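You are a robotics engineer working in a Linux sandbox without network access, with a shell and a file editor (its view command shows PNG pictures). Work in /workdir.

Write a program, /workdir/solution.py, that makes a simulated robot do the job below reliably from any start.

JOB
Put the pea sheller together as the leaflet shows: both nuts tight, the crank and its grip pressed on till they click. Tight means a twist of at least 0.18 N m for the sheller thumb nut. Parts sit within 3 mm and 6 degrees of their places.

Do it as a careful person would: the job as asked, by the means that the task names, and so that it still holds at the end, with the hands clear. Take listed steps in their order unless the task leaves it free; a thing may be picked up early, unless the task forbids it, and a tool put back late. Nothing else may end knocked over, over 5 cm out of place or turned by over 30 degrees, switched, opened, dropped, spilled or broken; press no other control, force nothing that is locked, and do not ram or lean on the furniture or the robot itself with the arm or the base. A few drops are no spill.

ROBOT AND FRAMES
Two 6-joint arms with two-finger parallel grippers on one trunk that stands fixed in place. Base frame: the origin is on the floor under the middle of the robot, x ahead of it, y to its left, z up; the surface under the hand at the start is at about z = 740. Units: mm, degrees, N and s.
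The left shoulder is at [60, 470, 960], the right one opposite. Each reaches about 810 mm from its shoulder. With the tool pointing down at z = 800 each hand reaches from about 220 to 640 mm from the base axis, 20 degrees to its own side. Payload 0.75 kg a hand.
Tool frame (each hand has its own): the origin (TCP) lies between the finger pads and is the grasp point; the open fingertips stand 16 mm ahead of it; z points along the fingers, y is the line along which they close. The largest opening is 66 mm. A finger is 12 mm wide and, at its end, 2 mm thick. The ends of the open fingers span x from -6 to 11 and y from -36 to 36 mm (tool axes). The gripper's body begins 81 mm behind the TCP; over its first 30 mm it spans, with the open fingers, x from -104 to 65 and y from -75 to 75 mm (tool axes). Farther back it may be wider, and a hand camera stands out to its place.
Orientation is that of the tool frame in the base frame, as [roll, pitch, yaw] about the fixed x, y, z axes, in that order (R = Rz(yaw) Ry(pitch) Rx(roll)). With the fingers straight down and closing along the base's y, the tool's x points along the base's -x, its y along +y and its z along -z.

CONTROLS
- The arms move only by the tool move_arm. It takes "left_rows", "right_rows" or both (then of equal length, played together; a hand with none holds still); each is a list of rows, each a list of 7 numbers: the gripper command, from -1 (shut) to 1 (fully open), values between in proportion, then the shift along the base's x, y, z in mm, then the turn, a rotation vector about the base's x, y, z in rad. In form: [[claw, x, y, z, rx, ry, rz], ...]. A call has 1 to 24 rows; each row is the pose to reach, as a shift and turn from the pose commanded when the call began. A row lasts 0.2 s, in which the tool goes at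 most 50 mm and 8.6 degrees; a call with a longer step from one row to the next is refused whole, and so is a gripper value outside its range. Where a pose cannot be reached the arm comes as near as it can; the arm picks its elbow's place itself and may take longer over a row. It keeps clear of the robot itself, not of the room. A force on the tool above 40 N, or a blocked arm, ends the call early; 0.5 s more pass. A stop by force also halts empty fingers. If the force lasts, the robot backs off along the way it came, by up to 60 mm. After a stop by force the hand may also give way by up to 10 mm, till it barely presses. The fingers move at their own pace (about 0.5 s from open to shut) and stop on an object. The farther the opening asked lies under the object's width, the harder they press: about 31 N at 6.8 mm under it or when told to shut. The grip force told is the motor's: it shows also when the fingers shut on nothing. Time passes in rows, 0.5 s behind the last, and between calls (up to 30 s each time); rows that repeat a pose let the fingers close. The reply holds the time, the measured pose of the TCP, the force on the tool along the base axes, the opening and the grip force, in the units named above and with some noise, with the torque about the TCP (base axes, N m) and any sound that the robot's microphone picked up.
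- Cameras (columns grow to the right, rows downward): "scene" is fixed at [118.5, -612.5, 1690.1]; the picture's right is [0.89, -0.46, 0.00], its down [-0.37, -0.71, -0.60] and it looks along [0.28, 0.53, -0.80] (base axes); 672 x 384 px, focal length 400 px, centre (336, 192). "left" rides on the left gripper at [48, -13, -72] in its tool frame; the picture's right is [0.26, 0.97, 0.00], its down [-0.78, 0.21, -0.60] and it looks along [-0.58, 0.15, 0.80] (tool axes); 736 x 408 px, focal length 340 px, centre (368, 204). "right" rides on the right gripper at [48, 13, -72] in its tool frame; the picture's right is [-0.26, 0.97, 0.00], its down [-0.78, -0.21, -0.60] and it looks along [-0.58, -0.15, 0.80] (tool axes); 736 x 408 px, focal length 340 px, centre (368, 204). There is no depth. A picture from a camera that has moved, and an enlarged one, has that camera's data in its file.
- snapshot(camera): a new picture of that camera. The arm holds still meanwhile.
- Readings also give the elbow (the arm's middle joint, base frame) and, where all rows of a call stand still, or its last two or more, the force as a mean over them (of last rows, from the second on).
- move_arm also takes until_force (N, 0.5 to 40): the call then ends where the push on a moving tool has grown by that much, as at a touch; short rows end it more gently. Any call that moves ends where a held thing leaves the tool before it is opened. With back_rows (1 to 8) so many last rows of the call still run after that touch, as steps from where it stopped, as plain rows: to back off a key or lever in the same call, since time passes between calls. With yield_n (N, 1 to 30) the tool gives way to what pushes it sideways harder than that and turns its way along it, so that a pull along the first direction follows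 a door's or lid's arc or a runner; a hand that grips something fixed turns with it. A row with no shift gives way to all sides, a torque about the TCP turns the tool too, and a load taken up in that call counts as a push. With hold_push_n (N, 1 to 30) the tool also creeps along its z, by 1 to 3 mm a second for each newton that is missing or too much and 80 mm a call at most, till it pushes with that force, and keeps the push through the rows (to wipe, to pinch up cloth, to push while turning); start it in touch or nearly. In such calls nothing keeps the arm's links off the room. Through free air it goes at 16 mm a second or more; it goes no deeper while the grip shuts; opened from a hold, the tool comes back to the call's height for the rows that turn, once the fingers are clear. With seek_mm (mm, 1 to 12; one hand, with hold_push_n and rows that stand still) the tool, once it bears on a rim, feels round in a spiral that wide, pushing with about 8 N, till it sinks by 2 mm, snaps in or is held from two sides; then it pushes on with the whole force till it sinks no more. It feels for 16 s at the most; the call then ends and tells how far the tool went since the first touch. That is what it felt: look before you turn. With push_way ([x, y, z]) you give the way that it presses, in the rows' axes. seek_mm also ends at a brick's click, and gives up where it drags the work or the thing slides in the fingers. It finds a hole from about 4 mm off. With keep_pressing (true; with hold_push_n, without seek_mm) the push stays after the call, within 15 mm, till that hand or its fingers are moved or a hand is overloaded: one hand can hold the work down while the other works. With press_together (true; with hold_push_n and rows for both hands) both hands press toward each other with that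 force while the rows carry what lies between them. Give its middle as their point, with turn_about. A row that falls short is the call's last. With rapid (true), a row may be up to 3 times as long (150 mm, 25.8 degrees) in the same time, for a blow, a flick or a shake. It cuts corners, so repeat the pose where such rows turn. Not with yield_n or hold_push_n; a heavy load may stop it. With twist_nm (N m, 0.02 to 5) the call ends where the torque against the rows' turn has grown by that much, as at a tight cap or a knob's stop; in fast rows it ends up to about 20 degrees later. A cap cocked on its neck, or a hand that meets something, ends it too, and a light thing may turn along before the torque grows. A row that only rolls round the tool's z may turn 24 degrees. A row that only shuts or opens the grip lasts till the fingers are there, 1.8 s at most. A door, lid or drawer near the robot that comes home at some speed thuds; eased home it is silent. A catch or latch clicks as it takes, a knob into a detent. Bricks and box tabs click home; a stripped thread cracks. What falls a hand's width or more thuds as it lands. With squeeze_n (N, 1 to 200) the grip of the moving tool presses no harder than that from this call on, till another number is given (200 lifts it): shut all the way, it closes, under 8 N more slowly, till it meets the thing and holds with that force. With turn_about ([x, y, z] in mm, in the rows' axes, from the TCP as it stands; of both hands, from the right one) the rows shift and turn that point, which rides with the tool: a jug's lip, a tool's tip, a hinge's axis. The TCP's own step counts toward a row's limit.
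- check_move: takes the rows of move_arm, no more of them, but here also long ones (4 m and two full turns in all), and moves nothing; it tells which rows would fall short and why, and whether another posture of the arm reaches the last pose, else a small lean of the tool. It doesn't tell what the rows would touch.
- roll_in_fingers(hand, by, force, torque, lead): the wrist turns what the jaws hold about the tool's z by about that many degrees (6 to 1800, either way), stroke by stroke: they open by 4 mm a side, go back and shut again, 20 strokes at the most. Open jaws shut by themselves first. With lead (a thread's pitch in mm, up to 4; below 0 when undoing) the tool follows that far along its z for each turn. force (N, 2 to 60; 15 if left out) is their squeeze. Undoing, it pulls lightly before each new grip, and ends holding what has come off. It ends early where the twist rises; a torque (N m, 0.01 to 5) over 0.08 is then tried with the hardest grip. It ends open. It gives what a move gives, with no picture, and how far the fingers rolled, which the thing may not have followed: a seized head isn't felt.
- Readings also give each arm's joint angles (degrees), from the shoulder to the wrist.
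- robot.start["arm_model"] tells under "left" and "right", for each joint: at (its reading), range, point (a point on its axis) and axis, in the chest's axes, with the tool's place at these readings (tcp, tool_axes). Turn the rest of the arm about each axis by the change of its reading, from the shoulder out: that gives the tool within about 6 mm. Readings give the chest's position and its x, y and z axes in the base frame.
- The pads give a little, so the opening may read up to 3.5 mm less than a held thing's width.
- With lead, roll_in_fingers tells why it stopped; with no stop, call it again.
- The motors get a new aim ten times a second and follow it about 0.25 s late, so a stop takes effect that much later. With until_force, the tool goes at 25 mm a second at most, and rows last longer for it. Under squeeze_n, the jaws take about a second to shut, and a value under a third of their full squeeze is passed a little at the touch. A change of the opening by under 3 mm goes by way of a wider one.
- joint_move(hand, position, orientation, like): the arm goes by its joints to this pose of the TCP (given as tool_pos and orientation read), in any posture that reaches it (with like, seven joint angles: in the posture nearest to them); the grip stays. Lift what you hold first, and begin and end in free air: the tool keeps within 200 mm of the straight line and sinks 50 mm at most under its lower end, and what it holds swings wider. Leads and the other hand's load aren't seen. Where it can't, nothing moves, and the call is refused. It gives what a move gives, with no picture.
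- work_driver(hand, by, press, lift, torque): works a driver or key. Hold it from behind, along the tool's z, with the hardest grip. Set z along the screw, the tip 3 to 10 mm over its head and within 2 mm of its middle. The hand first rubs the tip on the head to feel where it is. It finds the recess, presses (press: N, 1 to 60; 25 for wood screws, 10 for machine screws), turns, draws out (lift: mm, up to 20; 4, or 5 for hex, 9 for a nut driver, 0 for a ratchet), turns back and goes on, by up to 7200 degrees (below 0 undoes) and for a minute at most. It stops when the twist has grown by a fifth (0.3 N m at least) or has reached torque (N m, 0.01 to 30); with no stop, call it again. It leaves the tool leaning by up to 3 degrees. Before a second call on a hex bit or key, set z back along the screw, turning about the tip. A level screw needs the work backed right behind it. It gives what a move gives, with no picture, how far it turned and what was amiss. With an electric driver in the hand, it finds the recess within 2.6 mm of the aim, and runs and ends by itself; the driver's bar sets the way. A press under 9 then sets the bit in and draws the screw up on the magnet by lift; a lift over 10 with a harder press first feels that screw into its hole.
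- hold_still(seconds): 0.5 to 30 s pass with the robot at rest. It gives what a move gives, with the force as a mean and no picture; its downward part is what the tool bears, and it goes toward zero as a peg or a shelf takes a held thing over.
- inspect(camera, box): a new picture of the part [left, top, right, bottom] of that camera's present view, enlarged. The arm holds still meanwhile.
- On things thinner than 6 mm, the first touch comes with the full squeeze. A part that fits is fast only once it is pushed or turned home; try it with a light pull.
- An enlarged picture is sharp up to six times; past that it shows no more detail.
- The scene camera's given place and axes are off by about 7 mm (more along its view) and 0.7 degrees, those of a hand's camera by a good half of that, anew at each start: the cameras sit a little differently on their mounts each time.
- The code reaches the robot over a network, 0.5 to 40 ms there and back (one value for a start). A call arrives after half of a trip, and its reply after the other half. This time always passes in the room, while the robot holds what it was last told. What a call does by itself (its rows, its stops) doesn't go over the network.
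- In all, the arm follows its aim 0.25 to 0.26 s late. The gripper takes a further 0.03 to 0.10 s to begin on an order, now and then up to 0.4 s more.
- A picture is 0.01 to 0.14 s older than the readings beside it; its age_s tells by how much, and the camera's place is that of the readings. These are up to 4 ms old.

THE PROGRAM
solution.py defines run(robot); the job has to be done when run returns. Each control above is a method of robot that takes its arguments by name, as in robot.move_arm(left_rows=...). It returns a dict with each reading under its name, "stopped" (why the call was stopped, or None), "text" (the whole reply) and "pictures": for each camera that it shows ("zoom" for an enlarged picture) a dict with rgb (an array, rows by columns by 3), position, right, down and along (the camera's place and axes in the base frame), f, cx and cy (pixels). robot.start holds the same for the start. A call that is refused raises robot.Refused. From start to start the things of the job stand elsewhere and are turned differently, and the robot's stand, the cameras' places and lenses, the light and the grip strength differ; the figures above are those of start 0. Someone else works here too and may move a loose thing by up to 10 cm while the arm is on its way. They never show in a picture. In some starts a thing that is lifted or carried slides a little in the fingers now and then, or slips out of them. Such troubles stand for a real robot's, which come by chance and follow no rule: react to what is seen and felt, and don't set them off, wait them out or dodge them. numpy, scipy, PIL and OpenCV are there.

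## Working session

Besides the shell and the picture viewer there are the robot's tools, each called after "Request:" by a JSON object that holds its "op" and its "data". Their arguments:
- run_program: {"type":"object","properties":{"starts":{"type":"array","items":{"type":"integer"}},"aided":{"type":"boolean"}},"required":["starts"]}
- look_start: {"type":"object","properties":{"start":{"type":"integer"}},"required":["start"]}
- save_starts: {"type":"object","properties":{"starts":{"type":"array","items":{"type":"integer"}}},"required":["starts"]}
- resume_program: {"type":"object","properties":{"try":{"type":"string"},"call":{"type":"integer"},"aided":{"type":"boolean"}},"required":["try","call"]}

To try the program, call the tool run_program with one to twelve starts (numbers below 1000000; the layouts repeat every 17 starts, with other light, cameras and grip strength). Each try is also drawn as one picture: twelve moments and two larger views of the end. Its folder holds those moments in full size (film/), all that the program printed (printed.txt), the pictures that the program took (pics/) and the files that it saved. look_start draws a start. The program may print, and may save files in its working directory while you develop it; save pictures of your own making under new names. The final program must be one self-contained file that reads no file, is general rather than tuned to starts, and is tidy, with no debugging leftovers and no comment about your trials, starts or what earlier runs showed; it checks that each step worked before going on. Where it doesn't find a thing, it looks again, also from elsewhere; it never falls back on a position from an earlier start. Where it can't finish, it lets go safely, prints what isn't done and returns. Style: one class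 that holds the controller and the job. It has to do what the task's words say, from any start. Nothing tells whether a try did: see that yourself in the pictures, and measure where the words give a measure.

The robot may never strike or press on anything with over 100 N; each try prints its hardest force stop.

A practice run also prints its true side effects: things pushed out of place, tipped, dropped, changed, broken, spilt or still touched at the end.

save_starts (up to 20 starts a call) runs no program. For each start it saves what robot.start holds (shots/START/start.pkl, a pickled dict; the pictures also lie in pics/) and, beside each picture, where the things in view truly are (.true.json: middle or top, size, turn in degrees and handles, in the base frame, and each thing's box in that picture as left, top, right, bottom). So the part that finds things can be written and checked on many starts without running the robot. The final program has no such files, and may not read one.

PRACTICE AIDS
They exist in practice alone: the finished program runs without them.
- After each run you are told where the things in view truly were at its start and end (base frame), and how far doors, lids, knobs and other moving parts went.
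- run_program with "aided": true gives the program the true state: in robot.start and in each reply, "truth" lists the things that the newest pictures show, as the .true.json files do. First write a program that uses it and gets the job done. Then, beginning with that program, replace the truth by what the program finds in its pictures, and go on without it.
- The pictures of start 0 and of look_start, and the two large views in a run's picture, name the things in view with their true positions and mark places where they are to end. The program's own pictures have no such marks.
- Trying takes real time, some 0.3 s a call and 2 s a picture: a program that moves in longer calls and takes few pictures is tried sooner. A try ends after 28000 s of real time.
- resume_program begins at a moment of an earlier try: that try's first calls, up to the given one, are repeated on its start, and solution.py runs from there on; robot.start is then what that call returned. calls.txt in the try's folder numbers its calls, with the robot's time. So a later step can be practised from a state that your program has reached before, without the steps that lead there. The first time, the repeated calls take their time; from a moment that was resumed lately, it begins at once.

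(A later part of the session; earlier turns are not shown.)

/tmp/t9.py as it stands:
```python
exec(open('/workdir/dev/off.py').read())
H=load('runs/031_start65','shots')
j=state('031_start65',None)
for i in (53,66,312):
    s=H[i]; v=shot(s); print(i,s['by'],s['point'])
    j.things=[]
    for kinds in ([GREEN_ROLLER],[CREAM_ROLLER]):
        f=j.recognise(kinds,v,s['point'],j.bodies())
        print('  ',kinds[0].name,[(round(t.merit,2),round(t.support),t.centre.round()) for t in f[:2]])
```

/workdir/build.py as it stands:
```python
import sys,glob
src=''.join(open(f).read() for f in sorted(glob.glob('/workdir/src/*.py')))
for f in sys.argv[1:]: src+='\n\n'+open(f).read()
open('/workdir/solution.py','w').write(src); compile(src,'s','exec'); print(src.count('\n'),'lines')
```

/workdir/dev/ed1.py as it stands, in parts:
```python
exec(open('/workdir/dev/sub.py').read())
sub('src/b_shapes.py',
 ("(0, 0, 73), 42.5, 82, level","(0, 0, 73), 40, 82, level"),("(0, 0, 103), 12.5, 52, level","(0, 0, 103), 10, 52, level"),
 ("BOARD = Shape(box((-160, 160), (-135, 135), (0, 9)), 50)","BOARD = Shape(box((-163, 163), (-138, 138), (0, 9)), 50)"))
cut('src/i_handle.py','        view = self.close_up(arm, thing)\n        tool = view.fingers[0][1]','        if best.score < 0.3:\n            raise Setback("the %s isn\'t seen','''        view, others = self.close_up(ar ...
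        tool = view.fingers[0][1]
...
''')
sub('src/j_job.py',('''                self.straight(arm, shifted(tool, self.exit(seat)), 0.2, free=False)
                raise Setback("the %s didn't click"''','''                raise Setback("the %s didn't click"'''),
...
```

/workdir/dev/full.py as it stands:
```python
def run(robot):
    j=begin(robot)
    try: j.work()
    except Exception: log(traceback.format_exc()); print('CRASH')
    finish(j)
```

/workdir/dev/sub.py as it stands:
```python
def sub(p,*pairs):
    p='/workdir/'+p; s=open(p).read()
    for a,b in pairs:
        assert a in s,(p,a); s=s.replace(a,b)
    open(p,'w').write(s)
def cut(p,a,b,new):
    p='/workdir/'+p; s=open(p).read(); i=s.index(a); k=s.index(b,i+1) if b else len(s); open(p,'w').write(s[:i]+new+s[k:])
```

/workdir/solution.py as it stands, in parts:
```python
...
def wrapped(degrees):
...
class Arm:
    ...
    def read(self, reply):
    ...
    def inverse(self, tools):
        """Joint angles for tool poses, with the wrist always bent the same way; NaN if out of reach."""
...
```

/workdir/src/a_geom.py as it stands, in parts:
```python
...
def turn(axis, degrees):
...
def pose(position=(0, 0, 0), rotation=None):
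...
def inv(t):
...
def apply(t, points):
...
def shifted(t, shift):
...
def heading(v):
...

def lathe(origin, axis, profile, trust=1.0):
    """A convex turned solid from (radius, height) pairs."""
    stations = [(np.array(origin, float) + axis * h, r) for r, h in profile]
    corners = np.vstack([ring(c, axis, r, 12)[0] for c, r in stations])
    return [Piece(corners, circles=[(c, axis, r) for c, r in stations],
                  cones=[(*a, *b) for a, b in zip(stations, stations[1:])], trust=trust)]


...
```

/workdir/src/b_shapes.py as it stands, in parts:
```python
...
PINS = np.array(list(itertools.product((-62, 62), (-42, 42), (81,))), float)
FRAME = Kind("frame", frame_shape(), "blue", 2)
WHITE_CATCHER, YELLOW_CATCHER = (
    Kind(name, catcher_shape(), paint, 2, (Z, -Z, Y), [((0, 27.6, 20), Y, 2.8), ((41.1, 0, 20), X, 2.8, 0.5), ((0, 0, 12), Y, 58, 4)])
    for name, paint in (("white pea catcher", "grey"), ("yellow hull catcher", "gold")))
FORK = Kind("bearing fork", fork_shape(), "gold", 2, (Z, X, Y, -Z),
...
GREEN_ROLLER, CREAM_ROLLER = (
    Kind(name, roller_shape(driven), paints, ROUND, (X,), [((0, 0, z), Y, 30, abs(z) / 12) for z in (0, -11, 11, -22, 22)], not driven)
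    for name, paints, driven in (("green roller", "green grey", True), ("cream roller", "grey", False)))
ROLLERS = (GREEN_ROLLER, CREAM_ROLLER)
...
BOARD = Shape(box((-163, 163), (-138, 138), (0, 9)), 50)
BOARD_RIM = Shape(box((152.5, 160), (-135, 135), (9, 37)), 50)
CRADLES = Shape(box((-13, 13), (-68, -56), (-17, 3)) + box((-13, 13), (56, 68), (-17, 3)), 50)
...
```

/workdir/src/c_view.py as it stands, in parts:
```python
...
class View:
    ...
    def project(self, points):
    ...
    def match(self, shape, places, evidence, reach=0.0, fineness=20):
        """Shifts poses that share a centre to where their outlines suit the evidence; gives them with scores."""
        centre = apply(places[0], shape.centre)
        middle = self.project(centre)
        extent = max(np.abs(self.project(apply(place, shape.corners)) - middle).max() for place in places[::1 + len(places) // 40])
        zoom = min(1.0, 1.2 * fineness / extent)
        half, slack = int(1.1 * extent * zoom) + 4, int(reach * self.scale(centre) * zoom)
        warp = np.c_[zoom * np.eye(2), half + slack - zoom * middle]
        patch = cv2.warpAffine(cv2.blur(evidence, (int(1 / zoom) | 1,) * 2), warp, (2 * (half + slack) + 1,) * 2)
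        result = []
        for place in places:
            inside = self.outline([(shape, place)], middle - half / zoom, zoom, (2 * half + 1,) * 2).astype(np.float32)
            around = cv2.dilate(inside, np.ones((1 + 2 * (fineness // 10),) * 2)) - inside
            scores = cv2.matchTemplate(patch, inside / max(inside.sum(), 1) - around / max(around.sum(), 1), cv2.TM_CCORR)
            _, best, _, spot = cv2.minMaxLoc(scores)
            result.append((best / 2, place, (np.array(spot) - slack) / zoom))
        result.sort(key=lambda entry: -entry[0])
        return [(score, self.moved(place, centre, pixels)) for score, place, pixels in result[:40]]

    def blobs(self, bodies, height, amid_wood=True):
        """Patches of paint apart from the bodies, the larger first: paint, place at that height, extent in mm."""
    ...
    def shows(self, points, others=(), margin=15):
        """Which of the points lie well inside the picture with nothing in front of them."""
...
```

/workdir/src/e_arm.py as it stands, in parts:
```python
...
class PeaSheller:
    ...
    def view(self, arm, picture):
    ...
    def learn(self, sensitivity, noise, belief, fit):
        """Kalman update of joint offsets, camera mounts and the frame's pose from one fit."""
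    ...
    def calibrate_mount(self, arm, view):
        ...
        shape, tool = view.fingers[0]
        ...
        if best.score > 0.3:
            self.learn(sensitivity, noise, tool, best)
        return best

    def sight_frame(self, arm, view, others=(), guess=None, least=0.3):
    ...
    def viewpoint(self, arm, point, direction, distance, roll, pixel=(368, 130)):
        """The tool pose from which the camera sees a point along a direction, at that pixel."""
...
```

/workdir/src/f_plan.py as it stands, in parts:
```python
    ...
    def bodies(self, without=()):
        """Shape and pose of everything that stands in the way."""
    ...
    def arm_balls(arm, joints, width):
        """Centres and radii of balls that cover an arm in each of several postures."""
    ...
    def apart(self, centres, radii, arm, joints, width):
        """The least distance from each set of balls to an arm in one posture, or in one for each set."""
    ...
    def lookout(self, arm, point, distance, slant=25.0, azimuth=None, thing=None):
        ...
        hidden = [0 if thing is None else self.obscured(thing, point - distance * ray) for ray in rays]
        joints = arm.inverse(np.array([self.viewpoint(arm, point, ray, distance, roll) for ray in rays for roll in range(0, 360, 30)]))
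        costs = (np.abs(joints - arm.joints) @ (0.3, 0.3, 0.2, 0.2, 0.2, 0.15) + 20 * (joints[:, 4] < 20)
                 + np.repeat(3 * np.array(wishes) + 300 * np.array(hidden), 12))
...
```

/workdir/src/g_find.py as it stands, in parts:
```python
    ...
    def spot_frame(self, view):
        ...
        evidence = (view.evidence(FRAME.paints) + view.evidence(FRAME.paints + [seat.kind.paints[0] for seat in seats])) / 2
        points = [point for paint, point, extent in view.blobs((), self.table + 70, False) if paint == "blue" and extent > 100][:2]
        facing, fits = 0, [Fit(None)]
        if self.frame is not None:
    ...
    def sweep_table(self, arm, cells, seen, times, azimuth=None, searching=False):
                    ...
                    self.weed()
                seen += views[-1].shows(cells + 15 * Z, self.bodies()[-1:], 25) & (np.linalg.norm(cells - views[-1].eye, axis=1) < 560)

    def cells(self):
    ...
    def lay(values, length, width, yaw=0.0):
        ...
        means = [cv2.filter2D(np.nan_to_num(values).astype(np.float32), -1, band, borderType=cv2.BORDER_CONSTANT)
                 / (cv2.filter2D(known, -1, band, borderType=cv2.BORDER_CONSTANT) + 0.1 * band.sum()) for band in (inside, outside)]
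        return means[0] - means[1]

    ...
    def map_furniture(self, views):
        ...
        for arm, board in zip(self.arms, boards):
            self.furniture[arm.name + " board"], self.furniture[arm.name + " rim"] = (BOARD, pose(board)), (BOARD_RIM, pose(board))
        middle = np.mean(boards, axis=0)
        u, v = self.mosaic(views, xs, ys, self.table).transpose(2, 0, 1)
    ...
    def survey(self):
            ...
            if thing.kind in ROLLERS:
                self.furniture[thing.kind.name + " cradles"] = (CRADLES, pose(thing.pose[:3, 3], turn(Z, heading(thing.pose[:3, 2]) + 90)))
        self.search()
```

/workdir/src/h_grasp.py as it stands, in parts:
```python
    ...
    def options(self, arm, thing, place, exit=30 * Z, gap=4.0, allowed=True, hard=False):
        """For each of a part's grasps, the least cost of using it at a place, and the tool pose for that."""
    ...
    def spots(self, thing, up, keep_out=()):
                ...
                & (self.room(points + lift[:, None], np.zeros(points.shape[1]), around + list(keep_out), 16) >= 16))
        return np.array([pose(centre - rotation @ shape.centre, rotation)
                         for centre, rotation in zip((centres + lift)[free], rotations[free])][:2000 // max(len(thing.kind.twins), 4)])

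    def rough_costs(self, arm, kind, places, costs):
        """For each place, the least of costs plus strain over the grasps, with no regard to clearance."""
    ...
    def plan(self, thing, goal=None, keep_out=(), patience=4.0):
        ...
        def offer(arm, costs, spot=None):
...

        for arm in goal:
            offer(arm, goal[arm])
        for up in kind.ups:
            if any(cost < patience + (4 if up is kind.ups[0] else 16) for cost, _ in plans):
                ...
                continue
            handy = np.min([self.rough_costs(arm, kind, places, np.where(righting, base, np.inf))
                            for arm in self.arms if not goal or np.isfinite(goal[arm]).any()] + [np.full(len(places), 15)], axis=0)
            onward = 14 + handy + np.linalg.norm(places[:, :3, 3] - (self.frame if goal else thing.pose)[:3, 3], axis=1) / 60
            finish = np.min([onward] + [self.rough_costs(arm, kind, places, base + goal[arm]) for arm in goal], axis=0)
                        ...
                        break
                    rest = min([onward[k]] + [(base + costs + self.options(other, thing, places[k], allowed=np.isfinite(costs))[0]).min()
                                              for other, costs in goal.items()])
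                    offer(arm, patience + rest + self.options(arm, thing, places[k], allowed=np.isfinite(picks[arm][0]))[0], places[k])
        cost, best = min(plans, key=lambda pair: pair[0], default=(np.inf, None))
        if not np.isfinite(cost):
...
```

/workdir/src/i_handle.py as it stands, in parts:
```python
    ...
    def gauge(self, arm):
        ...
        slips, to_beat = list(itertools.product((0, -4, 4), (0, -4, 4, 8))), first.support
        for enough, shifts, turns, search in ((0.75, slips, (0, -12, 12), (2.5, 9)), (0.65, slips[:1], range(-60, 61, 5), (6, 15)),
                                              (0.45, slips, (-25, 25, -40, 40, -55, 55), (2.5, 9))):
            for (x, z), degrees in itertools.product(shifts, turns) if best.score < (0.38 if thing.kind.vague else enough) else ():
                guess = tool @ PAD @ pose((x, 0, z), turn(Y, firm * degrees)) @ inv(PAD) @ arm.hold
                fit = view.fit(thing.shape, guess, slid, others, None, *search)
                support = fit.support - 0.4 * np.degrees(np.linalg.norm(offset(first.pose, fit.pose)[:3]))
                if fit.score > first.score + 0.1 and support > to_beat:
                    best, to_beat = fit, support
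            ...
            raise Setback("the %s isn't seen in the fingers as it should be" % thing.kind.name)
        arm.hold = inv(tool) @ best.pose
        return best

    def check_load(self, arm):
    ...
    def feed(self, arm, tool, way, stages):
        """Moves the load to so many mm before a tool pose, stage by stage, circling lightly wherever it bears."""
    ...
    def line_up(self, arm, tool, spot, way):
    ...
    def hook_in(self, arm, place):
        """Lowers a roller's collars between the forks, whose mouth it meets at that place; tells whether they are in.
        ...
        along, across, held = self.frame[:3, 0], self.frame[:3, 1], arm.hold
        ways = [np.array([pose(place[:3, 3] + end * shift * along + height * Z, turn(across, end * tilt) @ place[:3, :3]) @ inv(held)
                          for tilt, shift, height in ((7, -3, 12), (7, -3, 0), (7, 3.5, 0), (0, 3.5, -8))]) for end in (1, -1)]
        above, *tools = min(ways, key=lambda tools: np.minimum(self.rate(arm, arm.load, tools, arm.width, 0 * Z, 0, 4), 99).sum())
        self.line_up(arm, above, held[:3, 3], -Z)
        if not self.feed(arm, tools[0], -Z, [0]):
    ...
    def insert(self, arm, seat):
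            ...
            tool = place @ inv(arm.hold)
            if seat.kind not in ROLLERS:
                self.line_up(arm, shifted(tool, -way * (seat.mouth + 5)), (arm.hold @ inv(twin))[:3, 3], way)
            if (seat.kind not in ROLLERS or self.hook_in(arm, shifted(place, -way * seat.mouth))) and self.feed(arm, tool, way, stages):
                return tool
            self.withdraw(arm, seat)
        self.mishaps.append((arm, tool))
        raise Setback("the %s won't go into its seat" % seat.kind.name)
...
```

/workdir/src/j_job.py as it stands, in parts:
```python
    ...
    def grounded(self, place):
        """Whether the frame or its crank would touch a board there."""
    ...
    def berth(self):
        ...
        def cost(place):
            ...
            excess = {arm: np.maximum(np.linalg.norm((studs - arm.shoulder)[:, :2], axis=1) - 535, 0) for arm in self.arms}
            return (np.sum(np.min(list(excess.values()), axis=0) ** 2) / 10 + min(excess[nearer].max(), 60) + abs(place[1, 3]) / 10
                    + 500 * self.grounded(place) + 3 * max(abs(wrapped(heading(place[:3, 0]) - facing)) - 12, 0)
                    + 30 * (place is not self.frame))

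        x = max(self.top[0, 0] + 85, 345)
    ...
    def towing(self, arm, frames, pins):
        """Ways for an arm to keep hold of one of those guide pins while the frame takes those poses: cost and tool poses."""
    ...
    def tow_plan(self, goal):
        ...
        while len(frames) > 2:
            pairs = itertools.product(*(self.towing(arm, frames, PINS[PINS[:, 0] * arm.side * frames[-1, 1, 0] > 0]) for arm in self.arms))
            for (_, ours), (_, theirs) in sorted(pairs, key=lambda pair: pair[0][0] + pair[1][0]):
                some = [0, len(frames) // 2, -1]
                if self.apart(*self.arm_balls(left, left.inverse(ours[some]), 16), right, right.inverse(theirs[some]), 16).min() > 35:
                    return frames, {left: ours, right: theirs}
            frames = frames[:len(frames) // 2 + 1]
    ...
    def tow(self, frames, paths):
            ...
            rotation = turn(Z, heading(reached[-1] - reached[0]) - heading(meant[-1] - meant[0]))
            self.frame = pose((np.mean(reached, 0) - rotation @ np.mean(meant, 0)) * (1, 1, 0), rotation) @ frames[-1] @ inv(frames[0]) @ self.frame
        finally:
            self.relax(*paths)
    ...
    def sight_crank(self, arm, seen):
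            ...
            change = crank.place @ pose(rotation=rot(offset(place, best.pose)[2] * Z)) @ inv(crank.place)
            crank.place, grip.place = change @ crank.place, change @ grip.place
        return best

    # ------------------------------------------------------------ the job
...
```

```bash
cd /workdir && cat > /tmp/e4.py <<'EOF'
exec(open('/workdir/dev/sub.py').read())
sub('src/b_shapes.py',
('''(Z, -Z, Y), [((0, 27.6, 20)''','''(Z, -Z, Y),
         [((0, 27.6, 20)'''),
('''ROUND, (X,), [((0, 0, z), Y, 30''','''ROUND, (X,),
         [((0, 0, z), Y, 30'''))
sub('src/c_view.py',
('''        extent = max(np.abs(self.project(apply(place, shape.corners)) - middle).max() for place in places[::1 + len(places) // 40])
''','''        some = places[::1 + len(places) // 40]
        extent = max(np.abs(self.project(apply(place, shape.corners)) - middle).max() for place in some)
'''))
sub('src/f_plan.py',
('''        joints = arm.inverse(np.array([self.viewpoint(arm, point, ray, distance, roll) for ray in rays for roll in range(0, 360, 30)]))
''','''        tools = [self.viewpoint(arm, point, ray, distance, roll) for ray in rays for roll in range(0, 360, 30)]
        joints = arm.inverse(np.array(tools))
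'''))
sub('src/g_find.py',
('''        points = [point for paint, point, extent in view.blobs((), self.table + 70, False) if paint == "blue" and extent > 100][:2]
''','''        blobs = view.blobs((), self.table + 70, amid_wood=False)
        points = [point for paint, point, extent in blobs if paint == "blue" and extent > 100][:2]
'''),
('''                seen += views[-1].shows(cells + 15 * Z, self.bodies()[-1:], 25) & (np.linalg.norm(cells - views[-1].eye, axis=1) < 560)
''','''                close = np.linalg.norm(cells - views[-1].eye, axis=1) < 560
                seen += close & views[-1].shows(cells + 15 * Z, [(FRAME.shape, self.frame)], 25)
'''),
(''' + 0.1 * band.sum()) for band in (inside, outside)]''',''' + 0.1 * band.sum())
                 for band in (inside, outside)]'''),
('''            self.furniture[arm.name + " board"], self.furniture[arm.name + " rim"] = (BOARD, pose(board)), (BOARD_RIM, pose(board))
''','''            self.furniture[arm.name + " board"] = (BOARD, pose(board))
            self.furniture[arm.name + " rim"] = (BOARD_RIM, pose(board))
'''),
('''                self.furniture[thing.kind.name + " cradles"] = (CRADLES, pose(thing.pose[:3, 3], turn(Z, heading(thing.pose[:3, 2]) + 90)))
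''','''                across = turn(Z, heading(thing.pose[:3, 2]) + 90)
                self.furniture[thing.kind.name + " cradles"] = (CRADLES, pose(thing.pose[:3, 3], across))
'''))
sub('src/h_grasp.py',
('''        return np.array([pose(centre - rotation @ shape.centre, rotation)
                         for centre, rotation in zip((centres + lift)[free], rotations[free])][:2000 // max(len(thing.kind.twins), 4)])
''','''        chosen = np.flatnonzero(free)[:2000 // max(len(thing.kind.twins), 4)]
        return np.array([pose(centres[k] + lift[k] - rotations[k] @ shape.centre, rotations[k]) for k in chosen])
'''),
('''            handy = np.min([self.rough_costs(arm, kind, places, np.where(righting, base, np.inf))
                            for arm in self.arms if not goal or np.isfinite(goal[arm]).any()] + [np.full(len(places), 15)], axis=0)
''','''            handy = np.min([self.rough_costs(arm, kind, places, np.where(righting, base, np.inf)) for arm in self.arms
                            if not goal or np.isfinite(goal[arm]).any()] + [np.full(len(places), 15)], axis=0)
'''),
('''                    rest = min([onward[k]] + [(base + costs + self.options(other, thing, places[k], allowed=np.isfinite(costs))[0]).min()
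                                              for other, costs in goal.items()])
                    offer(arm, patience + rest + self.options(arm, thing, places[k], allowed=np.isfinite(picks[arm][0]))[0], places[k])
''','''                    rest = min([onward[k]] + [(base + costs + costs_at(other, places[k], costs)).min()
                                              for other, costs in goal.items()])
                    offer(arm, patience + rest + costs_at(arm, places[k], picks[arm][0]), places[k])
'''),
('''        for arm in goal:
            offer(arm, goal[arm])
''','''        def costs_at(arm, place, elsewhere):
            return self.options(arm, thing, place, allowed=np.isfinite(elsewhere))[0]

        for arm in goal:
            offer(arm, goal[arm])
'''))
sub('src/i_handle.py',
('''        for enough, shifts, turns, search in ((0.75, slips, (0, -12, 12), (2.5, 9)), (0.65, slips[:1], range(-60, 61, 5), (6, 15)),
                                              (0.45, slips, (-25, 25, -40, 40, -55, 55), (2.5, 9))):
            for (x, z), degrees in itertools.product(shifts, turns) if best.score < (0.38 if thing.kind.vague else enough) else ():
''','''        for enough, shifts, turns, search in ((0.75, slips, (0, -12, 12), (2.5, 9)),
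                                              (0.65, slips[:1], range(-60, 61, 5), (6, 15)),
                                              (0.45, slips, (-25, 25, -40, 40, -55, 55), (2.5, 9))):
            if best.score >= (0.38 if thing.kind.vague else enough):
                break
            for (x, z), degrees in itertools.product(shifts, turns):
'''),
('''        arm.hold = inv(tool) @ best.pose
        return best
''','''        arm.hold = inv(tool) @ best.pose
'''),
('''        ways = [np.array([pose(place[:3, 3] + end * shift * along + height * Z, turn(across, end * tilt) @ place[:3, :3]) @ inv(held)
                          for tilt, shift, height in ((7, -3, 12), (7, -3, 0), (7, 3.5, 0), (0, 3.5, -8))]) for end in (1, -1)]
''','''        ways = [np.array([pose(place[:3, 3] + end * shift * along + height * Z, turn(across, end * tilt) @ place[:3, :3])
                          for tilt, shift, height in ((7, -3, 12), (7, -3, 0), (7, 3.5, 0), (0, 3.5, -8))]) @ inv(held)
                for end in (1, -1)]
'''),
('''            if seat.kind not in ROLLERS:
                self.line_up(arm, shifted(tool, -way * (seat.mouth + 5)), (arm.hold @ inv(twin))[:3, 3], way)
            if (seat.kind not in ROLLERS or self.hook_in(arm, shifted(place, -way * seat.mouth))) and self.feed(arm, tool, way, stages):
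                return tool
''','''            if seat.kind not in ROLLERS:
                self.line_up(arm, shifted(tool, -way * (seat.mouth + 5)), (arm.hold @ inv(twin))[:3, 3], way)
            started = seat.kind not in ROLLERS or self.hook_in(arm, shifted(place, -way * seat.mouth))
            if started and self.feed(arm, tool, way, stages):
                return tool
'''))
sub('src/j_job.py',
('''            return (np.sum(np.min(list(excess.values()), axis=0) ** 2) / 10 + min(excess[nearer].max(), 60) + abs(place[1, 3]) / 10
                    + 500 * self.grounded(place) + 3 * max(abs(wrapped(heading(place[:3, 0]) - facing)) - 12, 0)
                    + 30 * (place is not self.frame))
''','''            return (np.sum(np.min(list(excess.values()), axis=0) ** 2) / 10 + min(excess[nearer].max(), 60)
                    + abs(place[1, 3]) / 10 + 3 * max(abs(wrapped(heading(place[:3, 0]) - facing)) - 12, 0)
                    + 500 * self.grounded(place) + 30 * (place is not self.frame))
'''),
('''            pairs = itertools.product(*(self.towing(arm, frames, PINS[PINS[:, 0] * arm.side * frames[-1, 1, 0] > 0]) for arm in self.arms))
''','''            leftward = PINS[:, 0] * frames[-1, 1, 0]
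            pairs = itertools.product(*(self.towing(arm, frames, PINS[leftward * arm.side > 0]) for arm in self.arms))
'''),
('''                if self.apart(*self.arm_balls(left, left.inverse(ours[some]), 16), right, right.inverse(theirs[some]), 16).min() > 35:
''','''                balls = self.arm_balls(left, left.inverse(ours[some]), 16)
                if self.apart(*balls, right, right.inverse(theirs[some]), 16).min() > 35:
'''),
('''            self.frame = pose((np.mean(reached, 0) - rotation @ np.mean(meant, 0)) * (1, 1, 0), rotation) @ frames[-1] @ inv(frames[0]) @ self.frame
''','''            astray = pose((np.mean(reached, 0) - rotation @ np.mean(meant, 0)) * (1, 1, 0), rotation)
            self.frame = astray @ frames[-1] @ inv(frames[0]) @ self.frame
'''),
('''            crank.place, grip.place = change @ crank.place, change @ grip.place
        return best
''','''            crank.place, grip.place = change @ crank.place, change @ grip.place
'''))
sub('src/e_arm.py',('''            self.learn(sensitivity, noise, tool, best)
        return best
''','''            self.learn(sensitivity, noise, tool, best)
'''))
sub('src/a_geom.py',('def lathe(origin, axis, profile, trust=1.0):','def lathe(origin, axis, profile):'),
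('''zip(stations, stations[1:])], trust=trust)]''','''zip(stations, stations[1:])])]'''))
for f in ('src/a_geom.py','src/f_plan.py'):
    s=open('/workdir/'+f).read().rstrip('\n')+'\n'+('\n' if 'a_geom' in f else ''); open('/workdir/'+f,'w').write(s)
sub('build.py',("for f in sys.argv[1:]:","""if sys.argv[1:]:
    for a in ('        arm.hold = inv(tool) @ best.pose\\n','            crank.place, grip.place = change @ crank.place, change @ grip.place\\n'):
        assert src.count(a)==1; src=src.replace(a,a+'        return best\\n')
for f in sys.argv[1:]:"""))
EOF
python3 /tmp/e4.py; grep -n "lathe(.*\], [0-9.]*)" src/*.py; python3 build.py; awk 'length($0)>130' solution.py; grep -n -B3 "^# -----" solution.py | grep -v "^--" | awk -F'[-:]' '{print}' | cut -c1-70 | head -40;  python3 build.py dev/dbg.py dev/full.py; python3 /tmp/t9.py | tail -3
```

```text
2401 lines
18-X, Y, Z = np.eye(3)
19-
20-
21:# ---------------------------------------------------------------- 
114-    return np.diag(np.r_[np.radians(np.ones(3) * degrees), np.ones
115-
116-
117:# ----------------------------------------------------------------
244-        return hidden
245-
246-
247:# ----------------------------------------------------------------
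512-        gain = self.covariance @ np.linalg.inv(self.covariance + c
513-        self.pose = nudge(self.pose, gain @ offset(self.pose, plac
514-        self.covariance = self.covariance - gain @ self.covariance
515:# ----------------------------------------------------------------
778-        information = information - np.outer(information[6], infor
779-        return Fit(place, information[:6, :6], float(trust @ agree
780-
781:# ----------------------------------------------------------------
949-        return np.array(path)
950-
951-
952:# ----------------------------------------------------------------
2543 lines
312 ['<genexpr>', 'prepare', 'fit_part'] [550.31 475.52 766.43]
   green roller [(np.float64(0.0), 0, array([551., 477., 766.])), (np.float64(0.0), 0, array([551., 501., 767.]))]
   cream roller [(np.float64(0.77), 191, array([551., 489., 766.]))]
```

```bash
cd /workdir && python3 - <<'EOF'
exec(open('/workdir/dev/sub.py').read())
sub('build.py',("src=''.join(open(f).read() for f in sorted(glob.glob('/workdir/src/*.py')))",
"parts=[open(f).read().strip('\\n')+'\\n' for f in sorted(glob.glob('/workdir/src/*.py'))]\nsrc=parts[0]+''.join(('\\n\\n' if p[0]=='#' else '\\n')+p for p in parts[1:])"))
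EOF
python3 build.py && cp solution.py bak/final_0840.py && cp -r src bak/src_0840 && python3 build.py dev/dbg.py dev/full.py; df -h /workdir | tail -1; du -sh runs
```

```text
2404 lines
2546 lines
/dev/vda        252G   12G   70G  15% /
11G	runs
```

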